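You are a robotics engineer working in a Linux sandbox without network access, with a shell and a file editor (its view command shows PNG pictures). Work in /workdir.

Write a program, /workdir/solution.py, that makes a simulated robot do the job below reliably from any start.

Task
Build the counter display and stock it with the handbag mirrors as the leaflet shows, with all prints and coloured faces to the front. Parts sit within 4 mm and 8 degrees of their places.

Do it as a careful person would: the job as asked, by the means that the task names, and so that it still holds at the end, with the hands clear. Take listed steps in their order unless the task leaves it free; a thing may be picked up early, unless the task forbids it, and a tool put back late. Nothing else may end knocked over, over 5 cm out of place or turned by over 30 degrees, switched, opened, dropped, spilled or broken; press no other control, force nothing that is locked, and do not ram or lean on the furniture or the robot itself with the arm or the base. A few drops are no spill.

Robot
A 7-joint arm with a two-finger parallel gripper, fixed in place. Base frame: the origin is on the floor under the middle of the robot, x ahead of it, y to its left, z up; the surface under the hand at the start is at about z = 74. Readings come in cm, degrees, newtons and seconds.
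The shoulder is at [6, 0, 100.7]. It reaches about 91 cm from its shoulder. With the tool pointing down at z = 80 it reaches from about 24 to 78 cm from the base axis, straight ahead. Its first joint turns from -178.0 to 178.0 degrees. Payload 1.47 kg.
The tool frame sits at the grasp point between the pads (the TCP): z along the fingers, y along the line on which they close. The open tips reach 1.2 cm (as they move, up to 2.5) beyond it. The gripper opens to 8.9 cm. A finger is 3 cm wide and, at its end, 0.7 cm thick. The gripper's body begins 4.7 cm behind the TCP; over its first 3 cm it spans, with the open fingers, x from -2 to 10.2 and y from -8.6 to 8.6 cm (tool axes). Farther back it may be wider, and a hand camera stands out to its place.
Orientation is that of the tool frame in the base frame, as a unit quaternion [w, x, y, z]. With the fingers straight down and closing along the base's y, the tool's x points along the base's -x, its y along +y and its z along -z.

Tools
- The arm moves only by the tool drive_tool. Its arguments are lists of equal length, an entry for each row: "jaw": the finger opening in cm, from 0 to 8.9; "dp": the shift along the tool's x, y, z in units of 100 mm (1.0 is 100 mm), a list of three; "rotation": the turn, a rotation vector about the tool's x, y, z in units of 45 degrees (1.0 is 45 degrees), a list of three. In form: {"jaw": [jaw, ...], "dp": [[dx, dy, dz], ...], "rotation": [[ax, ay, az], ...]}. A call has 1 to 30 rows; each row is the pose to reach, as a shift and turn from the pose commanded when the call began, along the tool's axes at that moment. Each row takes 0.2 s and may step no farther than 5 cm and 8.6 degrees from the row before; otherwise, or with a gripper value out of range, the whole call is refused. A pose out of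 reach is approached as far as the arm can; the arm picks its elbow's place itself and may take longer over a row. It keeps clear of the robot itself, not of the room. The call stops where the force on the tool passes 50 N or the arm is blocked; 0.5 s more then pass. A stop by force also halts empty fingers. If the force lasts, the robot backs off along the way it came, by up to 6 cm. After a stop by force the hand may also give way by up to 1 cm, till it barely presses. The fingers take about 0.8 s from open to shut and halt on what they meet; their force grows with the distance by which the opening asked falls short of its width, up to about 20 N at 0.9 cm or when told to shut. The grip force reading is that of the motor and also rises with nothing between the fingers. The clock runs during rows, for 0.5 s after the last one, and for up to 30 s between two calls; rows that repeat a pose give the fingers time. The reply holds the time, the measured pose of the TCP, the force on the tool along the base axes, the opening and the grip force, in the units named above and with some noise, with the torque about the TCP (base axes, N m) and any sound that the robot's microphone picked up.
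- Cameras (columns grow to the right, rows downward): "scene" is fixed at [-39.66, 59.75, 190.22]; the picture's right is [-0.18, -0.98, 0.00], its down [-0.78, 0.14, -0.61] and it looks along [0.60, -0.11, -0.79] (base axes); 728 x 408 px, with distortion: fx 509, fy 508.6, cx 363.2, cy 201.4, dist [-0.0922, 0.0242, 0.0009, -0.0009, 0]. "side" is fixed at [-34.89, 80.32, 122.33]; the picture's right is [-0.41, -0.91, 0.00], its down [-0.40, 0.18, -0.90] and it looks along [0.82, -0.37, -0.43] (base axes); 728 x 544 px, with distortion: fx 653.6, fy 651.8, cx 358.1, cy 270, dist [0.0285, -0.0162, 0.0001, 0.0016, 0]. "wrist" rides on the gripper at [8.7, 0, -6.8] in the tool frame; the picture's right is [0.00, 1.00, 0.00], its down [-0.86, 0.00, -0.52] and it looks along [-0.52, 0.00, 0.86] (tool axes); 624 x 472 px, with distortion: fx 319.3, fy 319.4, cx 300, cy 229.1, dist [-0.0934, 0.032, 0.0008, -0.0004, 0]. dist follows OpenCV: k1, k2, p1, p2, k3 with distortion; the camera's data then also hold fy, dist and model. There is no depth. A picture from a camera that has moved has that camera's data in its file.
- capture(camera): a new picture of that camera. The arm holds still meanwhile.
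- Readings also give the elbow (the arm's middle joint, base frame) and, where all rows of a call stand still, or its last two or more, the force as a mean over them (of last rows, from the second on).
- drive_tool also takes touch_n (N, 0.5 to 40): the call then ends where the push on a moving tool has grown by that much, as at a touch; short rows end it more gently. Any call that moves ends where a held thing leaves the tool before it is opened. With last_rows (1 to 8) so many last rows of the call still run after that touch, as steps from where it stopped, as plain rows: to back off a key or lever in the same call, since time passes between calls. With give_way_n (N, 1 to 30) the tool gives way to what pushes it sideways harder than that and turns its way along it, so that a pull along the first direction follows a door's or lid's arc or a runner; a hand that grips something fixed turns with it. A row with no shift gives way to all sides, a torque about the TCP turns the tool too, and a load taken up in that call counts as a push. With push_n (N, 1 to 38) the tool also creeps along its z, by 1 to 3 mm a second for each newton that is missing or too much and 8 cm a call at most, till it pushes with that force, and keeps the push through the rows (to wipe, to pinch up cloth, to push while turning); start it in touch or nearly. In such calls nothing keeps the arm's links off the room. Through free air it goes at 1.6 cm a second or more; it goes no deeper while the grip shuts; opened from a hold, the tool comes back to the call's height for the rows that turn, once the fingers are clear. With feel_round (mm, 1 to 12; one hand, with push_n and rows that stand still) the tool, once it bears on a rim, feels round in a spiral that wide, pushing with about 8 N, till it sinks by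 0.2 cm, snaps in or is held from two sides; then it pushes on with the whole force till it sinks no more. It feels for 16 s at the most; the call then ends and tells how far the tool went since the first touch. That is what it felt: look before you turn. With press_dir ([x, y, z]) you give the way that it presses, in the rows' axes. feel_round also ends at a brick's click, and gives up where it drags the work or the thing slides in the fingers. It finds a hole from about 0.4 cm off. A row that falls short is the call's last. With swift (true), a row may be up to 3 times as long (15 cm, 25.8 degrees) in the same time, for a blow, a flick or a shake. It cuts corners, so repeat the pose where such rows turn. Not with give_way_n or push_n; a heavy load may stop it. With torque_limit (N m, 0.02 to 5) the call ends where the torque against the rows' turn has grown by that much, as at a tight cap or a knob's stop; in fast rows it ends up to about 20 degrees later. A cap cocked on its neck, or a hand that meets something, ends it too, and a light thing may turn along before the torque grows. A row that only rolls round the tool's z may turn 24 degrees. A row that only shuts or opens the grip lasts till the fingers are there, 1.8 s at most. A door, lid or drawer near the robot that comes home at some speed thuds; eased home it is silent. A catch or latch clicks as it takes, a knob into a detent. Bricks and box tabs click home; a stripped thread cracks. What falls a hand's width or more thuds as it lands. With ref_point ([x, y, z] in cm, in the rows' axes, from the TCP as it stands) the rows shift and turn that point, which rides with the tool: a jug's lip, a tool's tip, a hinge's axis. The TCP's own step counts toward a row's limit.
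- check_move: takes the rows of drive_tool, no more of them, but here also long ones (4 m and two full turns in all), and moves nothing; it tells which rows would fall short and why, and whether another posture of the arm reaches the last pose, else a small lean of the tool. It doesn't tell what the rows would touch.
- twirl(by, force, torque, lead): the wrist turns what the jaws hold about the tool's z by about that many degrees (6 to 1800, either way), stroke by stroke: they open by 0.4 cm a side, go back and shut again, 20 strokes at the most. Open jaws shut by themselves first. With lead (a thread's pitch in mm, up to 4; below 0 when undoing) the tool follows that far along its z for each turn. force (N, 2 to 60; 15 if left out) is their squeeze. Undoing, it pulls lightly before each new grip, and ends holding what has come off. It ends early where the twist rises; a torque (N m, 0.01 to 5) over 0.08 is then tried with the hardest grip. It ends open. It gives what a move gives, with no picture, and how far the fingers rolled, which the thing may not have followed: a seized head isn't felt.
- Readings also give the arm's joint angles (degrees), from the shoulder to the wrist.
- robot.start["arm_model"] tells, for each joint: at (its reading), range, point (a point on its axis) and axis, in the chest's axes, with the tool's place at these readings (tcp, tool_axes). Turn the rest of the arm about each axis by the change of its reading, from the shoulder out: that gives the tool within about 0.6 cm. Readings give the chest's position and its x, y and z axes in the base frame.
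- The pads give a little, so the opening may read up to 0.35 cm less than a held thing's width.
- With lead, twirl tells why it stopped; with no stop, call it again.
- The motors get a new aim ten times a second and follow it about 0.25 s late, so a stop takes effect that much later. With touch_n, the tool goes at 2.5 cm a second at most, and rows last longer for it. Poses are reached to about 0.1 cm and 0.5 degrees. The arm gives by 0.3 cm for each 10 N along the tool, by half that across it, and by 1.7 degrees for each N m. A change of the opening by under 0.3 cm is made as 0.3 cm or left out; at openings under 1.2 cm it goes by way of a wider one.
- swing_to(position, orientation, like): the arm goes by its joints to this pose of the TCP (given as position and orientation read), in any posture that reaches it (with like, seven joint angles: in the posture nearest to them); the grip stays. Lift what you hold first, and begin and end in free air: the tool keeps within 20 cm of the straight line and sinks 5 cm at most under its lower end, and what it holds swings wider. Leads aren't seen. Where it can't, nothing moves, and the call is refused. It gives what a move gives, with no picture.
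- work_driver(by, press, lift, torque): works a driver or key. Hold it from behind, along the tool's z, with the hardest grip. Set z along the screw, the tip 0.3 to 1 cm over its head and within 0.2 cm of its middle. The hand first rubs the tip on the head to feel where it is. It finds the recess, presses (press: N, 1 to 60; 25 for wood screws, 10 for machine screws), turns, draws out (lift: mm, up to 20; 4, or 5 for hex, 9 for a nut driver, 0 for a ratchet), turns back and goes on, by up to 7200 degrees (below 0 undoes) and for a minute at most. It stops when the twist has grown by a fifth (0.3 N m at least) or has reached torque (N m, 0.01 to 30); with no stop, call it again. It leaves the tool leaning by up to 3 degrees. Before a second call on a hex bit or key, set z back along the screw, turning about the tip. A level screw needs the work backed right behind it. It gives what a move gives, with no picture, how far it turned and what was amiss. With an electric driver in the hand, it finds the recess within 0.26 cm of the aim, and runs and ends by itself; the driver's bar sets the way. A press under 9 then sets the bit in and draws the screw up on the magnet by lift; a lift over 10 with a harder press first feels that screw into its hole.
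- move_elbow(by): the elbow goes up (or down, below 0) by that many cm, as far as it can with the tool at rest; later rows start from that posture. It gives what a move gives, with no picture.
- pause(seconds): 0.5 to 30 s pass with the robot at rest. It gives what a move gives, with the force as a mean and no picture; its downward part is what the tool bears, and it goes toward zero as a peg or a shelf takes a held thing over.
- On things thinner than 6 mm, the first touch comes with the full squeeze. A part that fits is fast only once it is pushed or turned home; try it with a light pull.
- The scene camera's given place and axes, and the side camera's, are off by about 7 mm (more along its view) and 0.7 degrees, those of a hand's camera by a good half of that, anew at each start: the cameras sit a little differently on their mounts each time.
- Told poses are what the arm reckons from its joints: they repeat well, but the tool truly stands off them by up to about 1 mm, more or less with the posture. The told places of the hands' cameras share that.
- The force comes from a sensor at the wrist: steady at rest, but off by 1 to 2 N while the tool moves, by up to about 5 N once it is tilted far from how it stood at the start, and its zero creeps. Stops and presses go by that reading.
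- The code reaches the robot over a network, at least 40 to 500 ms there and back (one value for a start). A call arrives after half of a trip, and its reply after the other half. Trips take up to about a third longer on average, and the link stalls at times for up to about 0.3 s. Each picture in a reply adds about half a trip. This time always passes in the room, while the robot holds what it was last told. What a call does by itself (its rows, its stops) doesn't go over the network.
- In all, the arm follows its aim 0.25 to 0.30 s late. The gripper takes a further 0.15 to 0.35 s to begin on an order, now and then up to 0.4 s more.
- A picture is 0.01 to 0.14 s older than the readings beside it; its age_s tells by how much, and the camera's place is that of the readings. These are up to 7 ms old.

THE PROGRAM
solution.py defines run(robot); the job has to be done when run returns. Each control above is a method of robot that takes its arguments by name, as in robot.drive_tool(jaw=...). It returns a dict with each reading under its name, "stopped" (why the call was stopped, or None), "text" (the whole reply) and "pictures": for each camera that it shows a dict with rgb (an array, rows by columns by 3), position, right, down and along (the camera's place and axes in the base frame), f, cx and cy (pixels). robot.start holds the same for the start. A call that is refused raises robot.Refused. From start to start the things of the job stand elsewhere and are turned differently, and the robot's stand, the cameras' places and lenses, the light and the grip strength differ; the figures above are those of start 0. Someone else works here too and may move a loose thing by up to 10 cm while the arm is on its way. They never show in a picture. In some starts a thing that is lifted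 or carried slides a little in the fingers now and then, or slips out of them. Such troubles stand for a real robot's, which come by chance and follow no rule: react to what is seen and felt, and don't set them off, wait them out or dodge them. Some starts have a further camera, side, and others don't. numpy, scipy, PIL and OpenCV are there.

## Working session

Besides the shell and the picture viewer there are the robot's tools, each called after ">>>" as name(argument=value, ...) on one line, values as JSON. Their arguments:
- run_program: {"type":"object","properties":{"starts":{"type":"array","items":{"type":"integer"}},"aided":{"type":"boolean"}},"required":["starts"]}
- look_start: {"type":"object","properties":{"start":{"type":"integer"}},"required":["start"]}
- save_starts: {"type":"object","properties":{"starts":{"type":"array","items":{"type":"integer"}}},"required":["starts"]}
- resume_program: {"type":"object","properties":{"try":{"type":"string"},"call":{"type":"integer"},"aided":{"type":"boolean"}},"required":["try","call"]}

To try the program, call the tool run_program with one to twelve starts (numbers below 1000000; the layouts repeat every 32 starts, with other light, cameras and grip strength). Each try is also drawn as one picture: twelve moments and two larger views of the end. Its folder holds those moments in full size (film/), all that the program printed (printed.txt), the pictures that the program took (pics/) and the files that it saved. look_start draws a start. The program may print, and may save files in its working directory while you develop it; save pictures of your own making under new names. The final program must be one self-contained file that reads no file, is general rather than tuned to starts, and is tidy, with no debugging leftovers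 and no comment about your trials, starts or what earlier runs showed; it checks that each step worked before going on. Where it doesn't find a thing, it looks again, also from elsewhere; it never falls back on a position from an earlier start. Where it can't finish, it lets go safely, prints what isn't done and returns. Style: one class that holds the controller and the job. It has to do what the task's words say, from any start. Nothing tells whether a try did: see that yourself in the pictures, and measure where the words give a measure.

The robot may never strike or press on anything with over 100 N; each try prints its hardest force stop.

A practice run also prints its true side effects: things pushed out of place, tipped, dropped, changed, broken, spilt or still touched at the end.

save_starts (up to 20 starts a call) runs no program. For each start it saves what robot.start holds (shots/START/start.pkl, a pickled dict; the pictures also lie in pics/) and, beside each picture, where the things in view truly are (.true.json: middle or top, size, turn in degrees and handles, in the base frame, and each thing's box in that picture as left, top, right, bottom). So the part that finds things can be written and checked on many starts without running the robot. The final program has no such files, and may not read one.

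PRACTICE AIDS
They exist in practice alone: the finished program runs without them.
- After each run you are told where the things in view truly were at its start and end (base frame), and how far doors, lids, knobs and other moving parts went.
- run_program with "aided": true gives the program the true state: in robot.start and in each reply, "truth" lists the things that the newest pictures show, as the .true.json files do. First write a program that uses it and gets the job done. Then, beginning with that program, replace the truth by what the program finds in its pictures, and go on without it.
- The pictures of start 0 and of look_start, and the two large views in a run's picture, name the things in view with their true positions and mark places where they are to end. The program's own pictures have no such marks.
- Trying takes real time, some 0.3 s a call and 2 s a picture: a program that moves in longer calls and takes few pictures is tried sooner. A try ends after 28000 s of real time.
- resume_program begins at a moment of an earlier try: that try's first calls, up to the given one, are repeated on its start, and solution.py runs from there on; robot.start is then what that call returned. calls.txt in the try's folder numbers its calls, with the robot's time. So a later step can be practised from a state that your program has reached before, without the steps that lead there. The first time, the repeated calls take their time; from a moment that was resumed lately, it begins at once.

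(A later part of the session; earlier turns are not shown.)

```bash
cd /workdir && sed -n 1,620p dev/core.py
```

```text
"""Build the counter display and stock it with the handbag mirrors.

Lengths are in cm and poses are 4 x 4 matrices. Every thing has a model: sampled edges that
are fitted to the pictures, and boxes for occlusion and collision tests. A model's z is up and
its front (print, coloured face, low step) looks along its -y.
"""
from collections import Counter
from contextlib import suppress
from functools import lru_cache
from itertools import product
from types import SimpleNamespace

import cv2
import numpy as np
from scipy.spatial import cKDTree
from scipy.spatial.transform import Rotation

DEG = np.pi / 180


# ---------------------------------------------------------------- poses and boxes

def twist(d):
    """Pose from a shift and a rotation vector."""
    pose = np.eye(4)
    pose[:3, :3] = cv2.Rodrigues(np.array(d[3:], float))[0]
    pose[:3, 3] = d[:3]
    return pose


def untwist(pose):
    return np.r_[pose[:3, 3], Rotation.from_matrix(pose[:3, :3]).as_rotvec()]


def frame(x=0.0, y=0.0, z=0.0, yaw=0.0):
    return twist([x, y, z, 0, 0, yaw * DEG])


def turn(axis, degrees):
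    return twist(np.r_[0, 0, 0, np.eye(3)["xyz".index(axis)] * degrees * DEG])


def inv(pose):
    return np.linalg.inv(pose)


def apply(pose, points):
    return np.asarray(points, float) @ pose[:3, :3].T + pose[:3, 3]


def unit(v):
    return v / np.maximum(np.linalg.norm(v, axis=-1, keepdims=True), 1e-9)


def heading(v):
    return np.arctan2(v[1], v[0]) / DEG


def apart(a, b):
    """Distance (cm) and angle (degrees) between two poses."""
    d = untwist(inv(a) @ b)
    return np.linalg.norm(d[:3]), np.linalg.norm(d[3:]) / DEG


def between(a, b, shares):
    d = untwist(inv(a) @ b)
    return [a @ twist(d * s) for s in shares]


def box(x0, x1, y0, y1, z0, z1):
    """A box, as the map from the cube with corners at +-1."""
    lo, hi = np.array([x0, y0, z0], float), np.array([x1, y1, z1], float)
    return frame(*(lo + hi) / 2) @ np.diag(np.r_[np.abs(hi - lo) / 2, 1])


def beam(a, b, radius):
    """A box round the stretch from a to b."""
    z = unit(b - a)
    x = unit(np.cross(z, [0.01, 0.02, 1.0]))
    pose = np.eye(4)
    pose[:3] = np.c_[x * radius, np.cross(z, x) * radius, (b - a) / 2 + z * radius * 0.7, (a + b) / 2]
    return pose


def gap_between(first, second, far=6.0):
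    """Smallest gap between two sets of boxes (separating axes); below 0 where they overlap."""
    if not len(first) or not len(second):
        return far
    span_a, span_b = (np.abs(s[:, :3, :3]).sum(2) for s in (first, second))
    rough = np.abs(first[:, None, :3, 3] - second[None, :, :3, 3]) - span_a[:, None] - span_b[None]
    i, j = np.nonzero(rough.max(2) < far)
    if not len(i):
        return far
    a, b = (s[:, :3, :3].transpose(0, 2, 1) for s in (first[i], second[j]))
    axes = unit(np.concatenate([a, b, np.cross(a[:, :, None], b[:, None]).reshape(-1, 9, 3)], 1))
    gaps = np.abs(axes @ (first[i, :3, 3] - second[j, :3, 3])[:, :, None])[..., 0]
    gaps -= np.abs(axes @ np.concatenate([a, b], 1).transpose(0, 2, 1)).sum(2)
    gaps[np.linalg.norm(axes, axis=2) < 0.5] = -np.inf
    return min(far, gaps.max(1).min())


def grown(boxes, by):
    boxes = np.array(boxes).reshape(-1, 4, 4)
    half = np.linalg.norm(boxes[:, :3, :3], axis=1, keepdims=True)
    boxes[:, :3, :3] *= np.maximum(half + by, 0.01) / half
    return boxes


def within(points, boxes):
    """Which points lie in one of the boxes."""
    into = np.linalg.inv(boxes)
    return (np.abs(into[:, :3, :3] @ points.T + into[:, :3, 3:]) < 1).all(1).any(0)


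def corners(boxes):
    return (boxes @ np.array(list(product((-1, 1), (-1, 1), (-1, 1), [1]))).T).transpose(0, 2, 1)[..., :3]


def hidden(points, eye, boxes):
    """Which points lie behind one of the boxes, as seen from the eye."""
    if not len(boxes) or not len(points):
        return np.zeros(len(points), bool)
    into = np.linalg.inv(boxes)
    start = (into[:, :3, :3] @ eye + into[:, :3, 3])[:, :, None]
    way = into[:, :3, :3] @ (points - eye).T
    way[np.abs(way) < 1e-9] = 1e-9
    near, far = (-1 - start) / way, (1 - start) / way
    enter, leave = np.minimum(near, far).max(1), np.maximum(near, far).min(1)
    return ((enter < leave) & (enter < 1) & (leave > 0)).any(0)


# ---------------------------------------------------------------- models
# An edge sample is a row of point, tangent and radius; the radius is 0 on a sharp edge and,
# on a round bar, the signed distance from its axis to the outline.

def line(a, b, pitch=0.5, radius=0.0):
    a, b = np.array(a, float), np.array(b, float)
    n = max(1, int(np.linalg.norm(b - a) / pitch))
    shares = (np.arange(n)[:, None] + 0.75) / (n + 0.5)
    return np.c_[a + (b - a) * shares, np.tile(unit(b - a), (n, 1)), np.full(n, radius)]


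def chain(points, pitch=0.5, radius=0.0):
    return np.vstack([line(a, b, pitch, radius) for a, b in zip(points[:-1], points[1:])])


def bar(points, radius, pitch=0.5):
    return np.vstack([chain(points, pitch, radius), chain(points, pitch, -radius)])


def rim(x, y, z, length, width, pitch=0.5):
    signs = [(-1, -1), (1, -1), (1, 1), (-1, 1), (-1, -1)]
    return chain([(x + i * length / 2, y + j * width / 2, z) for i, j in signs], pitch)


def ring(x, y, z, radius, n=16):
    a = np.arange(n) * 2 * np.pi / n
    return np.c_[x + radius * np.cos(a), y + radius * np.sin(a), np.full(n, z), -np.sin(a), np.cos(a), 0 * a, 0 * a]


def slab(length, width, z0, z1, pitch=0.7):
    uprights = [line((i * length / 2, j * width / 2, z0), (i * length / 2, j * width / 2, z1), pitch)
                for i, j in product((-1, 1), repeat=2)]
    return np.vstack([rim(0, 0, z1, length, width, pitch), rim(0, 0, z0, length, width, 2 * pitch)] + uprights)


def moved(pose, edges):
    return np.c_[apply(pose, edges[:, :3]), edges[:, 3:6] @ pose[:3, :3].T, edges[:, 6]]


def model(edges, boxes, solid=None):
    """boxes lie within the thing and hide what is behind; solid encloses it."""
    solid = np.array(solid or boxes)
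    hull = corners(solid).reshape(-1, 3)
    return SimpleNamespace(edges=np.vstack(edges), boxes=np.array(boxes), solid=solid, hull=hull,
                           middle=(hull.min(0) + hull.max(0)) / 2, bulk=solid[np.linalg.det(solid).argmax(), :3, 3])


def levers(shape):
    """How far the thing reaches from each of the axes through its middle."""
    half = (shape.hull - shape.middle).max(0)
    return np.maximum(2, np.sqrt(half @ half - half ** 2))


def plate(length, width, height, marks):
    return model([slab(length, width, 0, height)] + marks,
                 [box(-length / 2, length / 2, -width / 2, width / 2, 0, height)])


def side_model():
    outline = [(-6.3, 0), (-6.3, 1.9), (-2.1, 1.9), (-2.1, 4.9), (2.1, 4.9), (2.1, 7.9), (6.3, 7.9), (6.3, 0),
               (3, 0), (3, -1.05), (-3, -1.05), (-3, 0), (-6.3, 0)]
    edges = [chain([(x, y, z) for y, z in outline], 0.35) for x in (-0.4, 0.4)]
    edges += [line((-0.4, y, z), (0.4, y, z), 0.19) for y, z in outline[:-1]]
    boxes = [box(-0.4, 0.4, -3, 3, -1.2, 0.5)]
    for y, z in LEDGES:
        boxes += [box(-0.4, 0.4, y - 2.1, 6.3, 0, z), box(-0.4, 0.4, y - 0.5, y + 0.5, z - 0.5, z + 0.85)]
        edges += [rim(0, y, z + 0.82, 0.8, 1.0, 0.25)]
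        edges += [line((-0.4, y + d, z), (0.4, y + d, z), 0.19) for d in (-0.5, 0.5)]
    return model(edges, boxes)


def post_model():
    edges = [bar([(0, 0, 0.2), (0, 0, 16.2)], 0.7), bar([(0, 0, 16.5), (0, 0, 19.0)], 0.32, 0.3),
             ring(0, 0, 0.15, 0.7, 24), ring(0, 0, 16.28, 0.69, 72)]
    return model(edges, [box(-0.5, 0.5, -0.5, 0.5, 0, 16.25), box(-0.22, 0.22, -0.22, 0.22, 16, 19.3)],
                 [box(-0.68, 0.68, -0.68, 0.68, 0, 16.3), box(-0.32, 0.32, -0.32, 0.32, 16, 19.3)])


def header_model():
    edges = [line((-7.7, y, z), (7.7, y, z)) for y in (-0.25, 0.25) for z in (0, 5.5)]
    for x in (-8.5, 8.5):
        edges += [bar([(x, 0, 0.1), (x, 0, 5.4)], 0.7), ring(x, 0, 5.47, 0.69), ring(x, 0, 0.05, 0.69)]
    board = [box(-8, 8, -0.25, 0.25, 0, 5.5)]
    return model(edges, *(board + [box(x - r, x + r, -r, r, 0, 5.5) for x in (-8.5, 8.5)] for r in (0.5, 0.7)))


def mirror_model(half_face):
    """half_face is the right half of the coloured face; a gold rim runs round it."""
    face, arch = (half + [(-x, z) for x, z in half[-2::-1]] for half in (
        half_face, [(1.6, 3.3), (1.58, 4.32), (1.46, 4.91), (1.15, 5.42), (0.64, 5.78), (0, 5.9)]))
    edges = [chain([(x, -0.5, z) for x, z in face], 0.25), bar([(x, 0.25, z) for x, z in arch], 0.125, 0.25),
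             chain([(1.054 * x, 0.425, 1.07 * z - 0.07) for x, z in face], 0.25),
             chain([(1.06 * x, -0.34, 1.055 * z - 0.05) for x, z in face], 0.4)]
    boxes = [box(-x, x, -0.47, 0.41, 0.3, z) for x, z in half_face if x > 0.5 and z > 1]
    boxes += [box(-2.85, 2.85, -0.49, -0.45, 0, 3.3)]
    return model(edges, boxes, [box(-2.9, 2.9, -0.5, 0.5, 0, 3.35), box(-1.7, 1.7, 0.1, 0.4, 3.35, 6.1)])


def card_model(width, blank, ink):
    """A card that leans back, with the (x, z) of spots that are white and of spots that are printed."""
    lean, half = turn("x", -29), width / 2
    outline = [(-half, 0, 0), (half, 0, 0), (half, 0, 29.7), (-half, 0, 29.7), (-half, 0, 0)]
    card = model([moved(lean, chain(outline, 1.0))], [lean @ box(-half, half, 0, 0.6, 0, 29.7)],
                 [lean @ box(-half, half, 0, 12, 0, 29.7)])
    card.probes = [apply(lean, [(x, 0, z) for x, z in [*spots, *product((-edge, edge), (2, 5, 8, 11, 14))]])
                   for spots, edge in ((blank, half - 0.5), (ink, half + 1.3))]
    return card


LEDGES = [(-4.2, 1.9), (0.0, 4.9), (4.2, 7.9)]
DECK = 2.1
MODELS = {
    "base": plate(27, 20, DECK, [rim(x, 0, DECK, 0.96, 6.16, 0.3) for x in (-11.2, 11.2)]
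                  + [rim(0, -8.2, DECK, 8.16, 0.54, 0.4)] + [ring(x, 8, DECK, 0.78, 20) for x in (-8.5, 8.5)]),
    "step": plate(25, 3.6, 1.8, [rim(x, 0, 1.8, 6.02, 1.18, 0.35) for x in (-6.7, 0, 6.7)]
                  + [rim(x, 0, 1.8, 0.96, 1.16, 0.3) for x in (-11.2, 11.2)]),
    "parts rack": plate(20, 14, 2.4, []),
    "mirror rack": plate(24, 12.5, 1.6, [rim(x, y, 1.6, 6.2, 1.3) for x in (-7.5, 0, 7.5) for y in (-4.2, 0, 4.2)]),
    "sign rack": plate(21.5, 9, 1.8, [rim(0, 2.2, 1.8, 18.8, 1.6)]),
    "ticket": model([slab(8, 0.37, 0, 3.2, 0.15)], [box(-4, 4, -0.185, 0.185, 0, 3.2)]),
    "side": side_model(),
    "post": post_model(),
    "header": header_model(),
    "yellow": mirror_model([(0, 0.13), (2.55, 0.14), (2.73, 0.35), (2.62, 2.95), (2.45, 3.15), (0, 3.16)]),
    "blue": mirror_model([(0, 0.2), (1.0, 0.24), (2.0, 0.45), (2.5, 0.85), (2.73, 1.42), (2.62, 1.95), (2.3, 2.5),
                          (1.8, 2.88), (1.1, 3.08), (0, 3.18)]),
    "pink": mirror_model([(0, 0.13), (1.5, 0.15), (2.3, 0.27), (2.6, 0.6), (2.72, 1.35), (2.6, 2.0), (2.4, 2.55),
                          (2.0, 2.95), (1.3, 3.1), (0, 3.15)]),
    "leaflet": card_model(42, product(range(-18, 19, 4), (1.3, 11, 15)), product((-16, -8, 0, 8, 16), (4, 5, 6.5))),
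    "plan": card_model(20.4, product((-9, -3.2, 3.2, 9), (7.5, 15.7)), product((-6.3, 0, 6.3), (2.1, 4.4, 10.3, 12.6))),
}

# What the racks hold at first; the mirrors' colours and the side that they face are read later.
CONTENTS = {
    "parts rack": [("side", frame(7, 0, 2.6)), ("side", frame(2, 0, 2.6)),
                   ("post", frame(-3.5, -1, 0.6)), ("post", frame(-6.7, 3.8, 0.6))],
    "sign rack": [("ticket", frame(0, -2.5, 0.9))],
    "mirror rack": [("pink", frame(x, y, 0.6)) for x in (-7.5, 0, 7.5) for y in (-4.2, 0, 4.2)],
}
HEADER_SLOT = frame(0, 2.2, 0.5)
MIRRORS = ("yellow", "blue", "pink")
# Mean log red / green and log blue / green of the fronts, and of the blank and mirror backs:
# first as they stand in their racks, then as they lie in the open.
TINTS = {"ticket": [(1.65, -0.5)], "header": [(0.8, 0.2)], "blank": [(0.07, -0.12)],
         "yellow": [(0.63, -1.8), (0.25, -1.55)], "blue": [(-0.04, 0.07), (-0.8, 0.4)],
         "pink": [(0.76, -0.31), (0.35, 0.1)], "mirror": [(0.87, -1.28), (0.5, -0.85), (0.2, -0.45)]}
# Spots on the printed or coloured front.
FRONTS = {kind: np.array(list(product(np.linspace(-x, x, 9), [-y], np.linspace(*heights, 4))))
          for kind, x, y, heights in (("ticket", 3.2, 0.19, (1.4, 2.7)), ("header", 6.5, 0.25, (2, 4.8)),
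                                      *((kind, 1.6, 0.5, (1.5, 2.6)) for kind in MIRRORS))}
# Spots in a post's shaft and in its pin.
BRASS = np.array([p for r, z0, z1 in ((0.4, 1, 15), (0.15, 16.8, 19))
                  for p in product((-r, 0, r), (-r, 0, r), np.linspace(z0, z1, 8))])
NOWHERE = frame(z=-100)


def grounded(shape, pose):
    """The pose shifted so that the thing touches the ground with its middle over the origin."""
    return frame(*-apply(pose, shape.middle)[:2], -apply(pose, shape.hull)[:, 2].min()) @ pose


# The ways in which each thing can rest on level ground.
FLAT = [("x", 90), ("x", -90)]
RESTS = {kind: [grounded(MODELS[kind], turn(*t)) for t in [("z", 0), *turns]] for kind, turns in {
    "side": [("y", 90), ("y", -90)], "step": FLAT + [("x", 180), ("y", 90)], "post": FLAT[:1], "base": [],
    **{kind: FLAT for kind in FRONTS}, **{rack: [] for rack in CONTENTS}}.items()}

# Ranges of log brightness, log red / green and log blue / green, all taken against the counter.
COLOURS = {
    "purple": [(-3, 0.2), (0.35, 1.5), (0.25, 1.3)], "dark": [(-5, -0.75), (-0.2, 0.25), (-0.2, 0.25)],
    "wood": [(-1.4, 0.9), (0.25, 0.7), (-1.1, -0.35)], "brass": [(-2.5, 0.2), (0.4, 1.3), (-3.5, -1.1)],
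    "white": [(0.15, 3), (-0.2, 0.25), (-0.35, 0.25)], "counter": [(-1.2, 0.3), (-0.16, 0.16), (-0.2, 0.2)],
}
# The colours by which each thing is looked for, and which of its boxes have them.
WHOLE = slice(None)
LOOKS = {"base": {"purple": WHOLE}, "step": {"dark": WHOLE}, "side": {"white": WHOLE}, "post": {"brass": WHOLE},
         "header": {"white": slice(1), "brass": slice(1, 3)}, "ticket": {"white": WHOLE},
         **{rack: {"wood": WHOLE} for rack in CONTENTS}, **{kind: {"any": WHOLE} for kind in MIRRORS}}


def log_colour(linear):
    red, green, blue = np.moveaxis(np.log(linear + 0.004), -1, 0)
    return np.stack([(red + green + blue) / 3, red - green, blue - green], -1)


def likeness(colours, name):
    """How well the colours, taken against the counter, match the named one: 0 to 1."""
    if name == "any":
        return 1 - likeness(colours, "counter")
    low, high = np.array(COLOURS[name], np.float32).T
    return np.clip((np.minimum(colours - low, high - colours) / (0.3, 0.1, 0.14)).min(-1) + 0.5, 0, 1)


# ---------------------------------------------------------------- the hand and its grips

# The places of the hand camera and of the arm's flange on the tool, and the mast on the robot's stand.
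MOUNT = frame(8.66, 0, -6.85) @ turn("y", -31.16) @ turn("z", 90)
FLANGE = (0, 0, -24.7)
MAST = box(-10.5, -9, 17, 18.5, 70, 170)


def finger_reach(gap):
    """How far the finger tips stand beyond the TCP."""
    return np.sqrt(5.5 ** 2 - (gap / 2 - 0.9) ** 2) - 3.0


@lru_cache(maxsize=200)
def hand_boxes(gap):
    """The gripper in the tool frame; the first eight boxes are the fingers and their links."""
    tip, pad = finger_reach(gap), gap / 2
    boxes = []
    for width, out, z0, z1 in ((1.52, 0.75, -0.6, 0), (1.52, 1.28, -4.0, -0.6),
                               (1.75, 2.1, -5.2, -3.9), (1.75, 3.3, -6.2, -5.2)):
        boxes += [box(-width, width, s * pad, s * (pad + out), tip + z0, tip + z1) for s in (-1, 1)]
    links = 5.1 + 0.4 * gap
    boxes += [box(-1.75, 1.75, s * pad, s * links, -8.5, tip - 6.2) for s in (-1, 1)]
    return np.array(boxes + [
        box(-2.1, 2.1, -5.3, 5.3, -7.7, -4.7), box(-3.2, 3.2, -5.0, 5.0, -11, -7.7),
        box(-3.9, 3.9, -4.7, 4.7, -25, -11), box(-5.6, -3.3, -1.8, 1.8, -12.4, -8.2),
        box(7.2, 10.9, -2.2, 2.2, -9.9, -5.9), box(3.3, 9, -1.2, 1.2, -13.5, -8.5)])


def downward(azimuth, tilt=0.0):
    """Tool orientation: the camera looks towards azimuth, and the fingers lean that way by tilt."""
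    return turn("z", azimuth) @ turn("y", 180 - tilt)


def grips(point, azimuths, width, opening, bite, cost=0.0, axes=np.eye(4), shift=0.0, tilts=range(-130, 131, 10)):
    """Ways to pinch a thing at the point, which lies bite behind the tips and shift off the middle of the pads."""
    pinch = frame(x=shift, z=finger_reach(width) - bite)
    return [SimpleNamespace(tool=frame(*point) @ axes @ downward(azimuth, tilt) @ inv(pinch), pinch=pinch,
                            width=width, opening=opening, cost=cost)
            for azimuth in azimuths for tilt in tilts]


def low_grips(point, azimuths, width, opening, height, cost, axes=np.eye(4)):
    """Ways to pinch a point that is only height above the ground: square with the tips, or aslant with a corner."""
    margin, square = 0.68 * height, range(-180, 180, 90)
    aslant = [a + b for a in square for b in (20, 35, 45, 55, 70)]
    return grips(point, azimuths, width, opening, 0.9 * height, cost, axes, 0, square) + [
        g for s in (-1, 1)
        for g in grips(point, azimuths, width, opening, margin, cost, axes, s * (1.52 - margin), aslant)]


def clear_of(kind, *groups):
    """The grips in which nothing but the pads touches the part."""
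    return [g for group in groups for g in group
            if all(gap_between(g.tool @ hand_boxes(gap), MODELS[kind].solid) > 0.05
                   for gap in (g.width + 0.4, g.opening))]


ACROSS_X, ACROSS_Y, ACROSS_Z = (90, -90), (0, 180), turn("x", 90)
MIRROR_GRIPS = clear_of(
    "pink", *(grips((0, 0.25, 4.7), [azimuth], 3.4, 4.8, bite, cost + extra) for azimuth, extra in ((90, 0), (-90, 2))
              for bite, cost in ((1.2, 0), (0.95, 0.3), (0.6, 2))),
    *(low_grips((0, 0.25, z), ACROSS_X, 3.4, 4.6, height, cost)
      for z, height, cost in ((4.6, 1.25, 2.8), (4.6, 0.75, 3.5), (4.1, 0.75, 3.5))),
    *(grips((0, 0.25, 5.0), ACROSS_X, 3.4, 4.4, bite, cost, tilts=(-90, 90)) for bite, cost in ((0.7, 2.5), (0.22, 6))),
    *(low_grips((0, 0, z), ACROSS_X, 5.7, opening, 0.5, cost + 7.0 - opening)
      for z, cost in ((1.5, 3), (2.0, 4)) for opening in (7.0, 6.3)),
    grips((0, 0, 3.05), ACROSS_Y, 6.0, 6.8, 0.47, 5, ACROSS_Z, tilts=(0, 180)),
    grips((0, 0, 2.2), ACROSS_Y, 1.0, 2.4, 1.0, 3))
GRIPS = {
    "side": clear_of(
        "side", *(grips((0, y, z), ACROSS_X, 0.8, 2.4, bite, cost) for y, z, bite, cost in (
            (3.7, 6.2, 1.5, 0), (0.8, 3.5, 1.5, 0.3), (-1.4, 3.0, 1.3, 0.4), (-3.6, 1.6, 0.6, 0.8))),
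        grips((0, 4.2, 6.9), ACROSS_Y, 4.2, 5.4, 0.8, 0.6), low_grips((0, 4.2, 6.9), ACROSS_Y, 4.2, 5.4, 0.4, 3),
        low_grips((0, 0, 2.28), ACROSS_Y, 6.8, 8.0, 0.4, 4, ACROSS_Z)),
    "step": clear_of(
        "step", *(grips((x, 0, 1.0), ACROSS_Y, 3.6, opening, 0.65, 0.04 * x * x + 0.5 * (5.2 - opening))
                  for x in (0, 2.5, -2.5, 5, -5) for opening in (5.2, 4.3)),
        *(low_grips((x, 0, 0.9), ACROSS_Y, 3.6, 5.2, 0.9, 3) for x in (-3, 3)),
        *(low_grips((x, 0, 0.9), ACROSS_Y, 1.8, 3.4, 1.6, 3, ACROSS_Z) for x in (-3, 3))),
    "post": clear_of("post", grips((0, 0, 14.4), range(0, 360, 30), 1.4, 3.2, 1.6),
                     *(low_grips((0, 0, z), ACROSS_X, 1.4, opening, 0.7, 2 + 0.1 * (z - 9) ** 2 + 3.2 - opening)
                       for z in (4, 7, 10, 13) for opening in (3.2, 2.1))),
    "ticket": clear_of("ticket", grips((0, 0, 2.4), ACROSS_Y, 0.4, 1.5, 0.75),
                       *(low_grips((0, 0, z), ACROSS_X, 8.0, 8.9, 0.2, 4) for z in (1.6, 2.8)),
                       grips((0, 0, 1.6), ACROSS_Y, 3.2, 4.4, 0.17, 4, ACROSS_Z, tilts=(0, 180))),
    "header": clear_of("header", *(grips((x, 0, 4.2), ACROSS_Y, 0.5, 2.6, 1.3, 0.1 * x * x) for x in (0, 3, -3)),
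                       *(low_grips((x, 0, 2.75), ACROSS_Y, 5.5, opening, 0.7, 10 + 0.1 * x * x - opening, ACROSS_Z)
                         for x in (0, 4, -4) for opening in (7.0, 6.2))),
    **{kind: MIRROR_GRIPS for kind in MIRRORS},
}

# ---------------------------------------------------------------- the job

# How deep each part goes into its seat, and the turns about z that leave it as it was.
DEPTH = {"side": 1.1, "step": 1.0, "post": 1.4, "ticket": 1.0, "header": 3.5, "yellow": 1.2, "blue": 1.2, "pink": 1.2}
SYMMETRY = {"step": (0, 180), "post": range(0, 360, 30)}
# The leaflet's rows from the top, left to right as seen from the front.
ROWS = {"top": ("pink", "yellow", "blue"), "middle": ("blue", "pink", "yellow"), "bottom": ("yellow", "blue", "pink")}
# Middle and radius of the stretch of counter that is searched.
WORKPLACE = np.array([35.0, 8.0]), 78
STANDOFF = 7.0
# How far each joint sweeps the hand, against the first.
SWEEP = np.array([1, 1, 1, 1, 0.5, 0.5, 0.3])
# Where a seat is felt for, in cm along the pads and across them.
SEARCH = 0.11 * np.array([(0, 0)] * 2 + [(s * along, s * across) for along, across in (
    (1, 0), (0, 1), (2.2, 0), (3.4, 0), (1, 1), (1, -1), (4.6, 0), (0, 2), (5.8, 0)) for s in (1, -1)])


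class Trouble(Exception):
    """A step did not work."""


class NoWay(Trouble):
    """The arm has no safe way to a pose."""


class DisplayBuilder:
    """The controller and the job."""

    def __init__(self, robot):
        self.robot = robot
        self.random = np.random.default_rng(0)
        self.hand = SimpleNamespace(kind="hand", on=None, rel=np.eye(4), lost=False)
        self.things, self.stages, self.seats = [], [], []
        self.base = self.grip = self.hold = self.area = None
        self.setbacks = Counter()
        self.table = 74.0
        self.counter = np.zeros(3)
        self.mount_error = np.eye(4)
        self.take_reply(robot.start)
        self.aim, self.jaw = self.tool, min(self.gap, 8.9)
        arm, chest = robot.start["arm_model"], np.eye(4)
        chest[:3] = np.c_[np.array(robot.start["chest axes"]).T, robot.start["chest position"]]
        self.arm = SimpleNamespace(
            at=np.array(arm["at"]) * DEG, range=np.array(arm["range"]) * DEG, points=apply(chest, arm["point"]),
            axes=unit(np.array(arm["axis"]) @ chest[:3, :3].T),
            tool=chest @ np.r_[np.c_[np.array(arm["tool_axes"]).T, arm["tcp"]], [[0, 0, 0, 1]]])
        self.shoulder = self.arm.points[1]

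    # ------------------------------------------------------------ the things

    def add(self, kind, rel, on=None):
        """A thing rides on another, on the hand or on the counter (None); loose ones lie where they came to rest."""
        thing = SimpleNamespace(kind=kind, model=MODELS[kind], rel=rel, on=on, placed=False, loose=False, lost=False,
                                last=rel, hints=[], searches=0, least_share=0.5 if kind == "step" else 0.35)
        self.things.append(thing)
        return thing

    def pose(self, thing):
        return np.eye(4) if thing is None else self.pose(thing.on) @ thing.rel

    def middle(self, thing):
        return apply(self.pose(thing), thing.model.middle)

    def put(self, thing, pose, on):
        thing.on, thing.rel = on, inv(self.pose(on)) @ pose

    @property
    def held(self):
        return next(iter(self.riders(self.hand)), None)

    def known(self):
        return [t for t in self.things if not self.root(t).lost]

    def riders(self, thing):
        return [t for t in self.things if t.on is thing]

    def of_kind(self, *kinds):
        return [t for t in self.things if t.kind in kinds]

    def family(self, thing):
        return [thing] + [t for rider in self.riders(thing) for t in self.family(rider)]

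    def root(self, thing):
        return thing if thing.on is None else self.root(thing.on)

    def obstacles(self, but=()):
        """Boxes round everything that the hand could hit; the counter comes last."""
        boxes = [self.pose(t) @ t.model.solid for t in self.things
                 if t.on is not self.hand and not any(t is b for b in but)]
        return np.concatenate(boxes + [[MAST, box(-150, 150, -150, 150, 0, self.table)]])

    # ------------------------------------------------------------ kinematics

    def forward(self, joints):
        """Tool pose, and a point and the direction of each joint axis."""
        pose, points, axes = np.eye(4), [], []
        for point, axis, angle in zip(self.arm.points, self.arm.axes, joints - self.arm.at):
            points.append(apply(pose, point))
            axes.append(pose[:3, :3] @ axis)
            step = twist([0, 0, 0, *(axis * angle)])
            step[:3, 3] = point - step[:3, :3] @ point
            pose = pose @ step
        return pose @ self.arm.tool, np.array(points), np.array(axes)

    def inverse(self, goal, seed):
        """Joints near the seed that reach the goal with the elbow up and off the stops, or None."""
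        low, high = self.arm.range.T + [[10 * DEG], [-10 * DEG]]
        low[1], low[3] = -60 * DEG, 25 * DEG
        joints = np.clip(seed, low, high)
        for count in range(40):
            pose, points, axes = self.forward(joints)
            error = np.r_[goal[:3, 3] - pose[:3, 3], 30 * cv2.Rodrigues(goal[:3, :3] @ pose[:3, :3].T)[0].ravel()]
            jacobian = np.r_[np.cross(axes, pose[:3, 3] - points).T, 30 * axes.T]
            free = np.ones(7)
            for _ in range(2):
                step = free * (jacobian.T @ np.linalg.solve(jacobian * free @ jacobian.T + np.eye(6), error))
                free *= ~((joints <= low) & (step < 0) | (joints >= high) & (step > 0))
            if count < 25 and free.all():
                spare = np.linalg.svd(jacobian)[2][-1]
                step -= spare * (spare @ (joints * [0, 0, 0.7, 0, 0.2, 0, 0]))
            step = np.clip(joints + step * min(1, 0.4 / max(np.abs(step).max(), 1e-9)), low, high) - joints
            if np.abs(step).max() < 0.002:
                break
            joints = joints + step
        return joints if np.linalg.norm(error) < 0.15 else None

    def strain(self, joints):
        """How awkward a posture is: a swung elbow, a stretched arm, joints near their stops."""
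        near = np.clip(0.45 - np.minimum(joints - self.arm.range[:, 0], self.arm.range[:, 1] - joints), 0, None)
        swung = 0.3 * (joints[2] ** 2 + joints[4] ** 2) + 2 * (np.sin(joints[1]) * np.sin(joints[2])) ** 2
        return swung + 6 * near @ near + 6 * max(0, 0.8 - joints[3]) ** 2

    def posture(self, goal):
        """The least awkward joints that reach the goal, or None."""
        flange = apply(goal, FLANGE) - self.shoulder
        if np.linalg.norm(flange) > 72.5:
            return None
        azimuth = heading(flange)
        roll = (azimuth - heading(goal[:3, 1]) + 90) % 360 - 180
        seeds = [(0, roll)] if abs(roll) < 140 else [(60, 165), (-60, -165), (-60, 165), (60, -165), (0, roll)]
        found = [self.inverse(goal, np.array([azimuth - 0.7 * swivel, 15, swivel, 110, 0, 60, wrist]) * DEG)
                 for swivel, wrist in seeds]
        return min((q for q in found if q is not None), key=self.strain, default=None)

    # ------------------------------------------------------------ moving

    def take_reply(self, reply):
        w, x, y, z = reply["orientation"]
        self.hand.rel = twist(np.r_[reply["position"], Rotation.from_quat([x, y, z, w]).as_rotvec()])
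        self.joints = np.array(reply["joint angles"]) * DEG
        self.gap = reply["finger_gap"]
        self.stopped = reply["stopped"]

    @property
    def tool(self):
        return self.hand.rel

    def follow(self, poses, **options):
        """Drive through the poses; False if the arm was stopped on the way."""
        for first in range(0, len(poses), 30):
            path = [self.aim, *poses[first:first + 30]]
            rows = np.array([untwist(inv(self.aim) @ p) for p in path[1:]])
            self.take_reply(self.robot.drive_tool(
                jaw=[self.jaw] * len(rows), dp=(rows[:, :3] / 10).tolist(),
                rotation=(rows[:, 3:] / (45 * DEG)).tolist(), **options))
            self.aim = path[-1]
            if self.stopped:
                way = [p for a, b in zip(path, path[1:]) for p in between(a, b, np.linspace(0, 1, 20))]
                self.aim = min(way, key=lambda p: np.linalg.norm((p - self.tool)[:3]))
            if np.any(np.array(apart(self.aim, self.tool)) > (0.6, 2.5)):
                self.aim = self.tool
            self.check_grip()
            if self.stopped:
                return False
        return True

    def check_grip(self):
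        if self.held and ("left the tool" in (self.stopped or "") or self.gap < 0.6 * self.grip.width):
            self.aim = self.tool
            self.lose(self.held, "slipped out of the fingers")

    def glide(self, goal, pace=3.0, **options):
        """Move straight to the goal, by at most pace cm a row, and come to rest there."""
        distance, angle = apart(self.aim, goal)
        n = int(max(distance / pace, angle / 6.0)) + 1
        shares = np.arange(1, n + 1) / n
        if n > 1 and pace > 1:
            shares = np.cumsum(np.r_[0.5, np.ones(n - 1), 0.5]) / n
        return self.follow(between(self.aim, goal, [*shares, 1]), **options)

    def set_jaw(self, opening):
        self.jaw = float(opening)
        self.follow([self.aim])

    def clearance(self, poses, obstacles, gap=None, load=None):
        """Smallest gap between the obstacles and the hand, with its load, at these poses."""
        body = hand_boxes(self.gap if gap is None else gap)
        if load is None:
            load = [t.rel @ t.model.solid for t in self.riders(self.hand)]
        body = np.concatenate([body, *load])
        return gap_between((np.array(poses)[:, None] @ body).reshape(-1, 4, 4), obstacles)

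    def link_clearance(self, postures, obstacles):
        boxes = []
```

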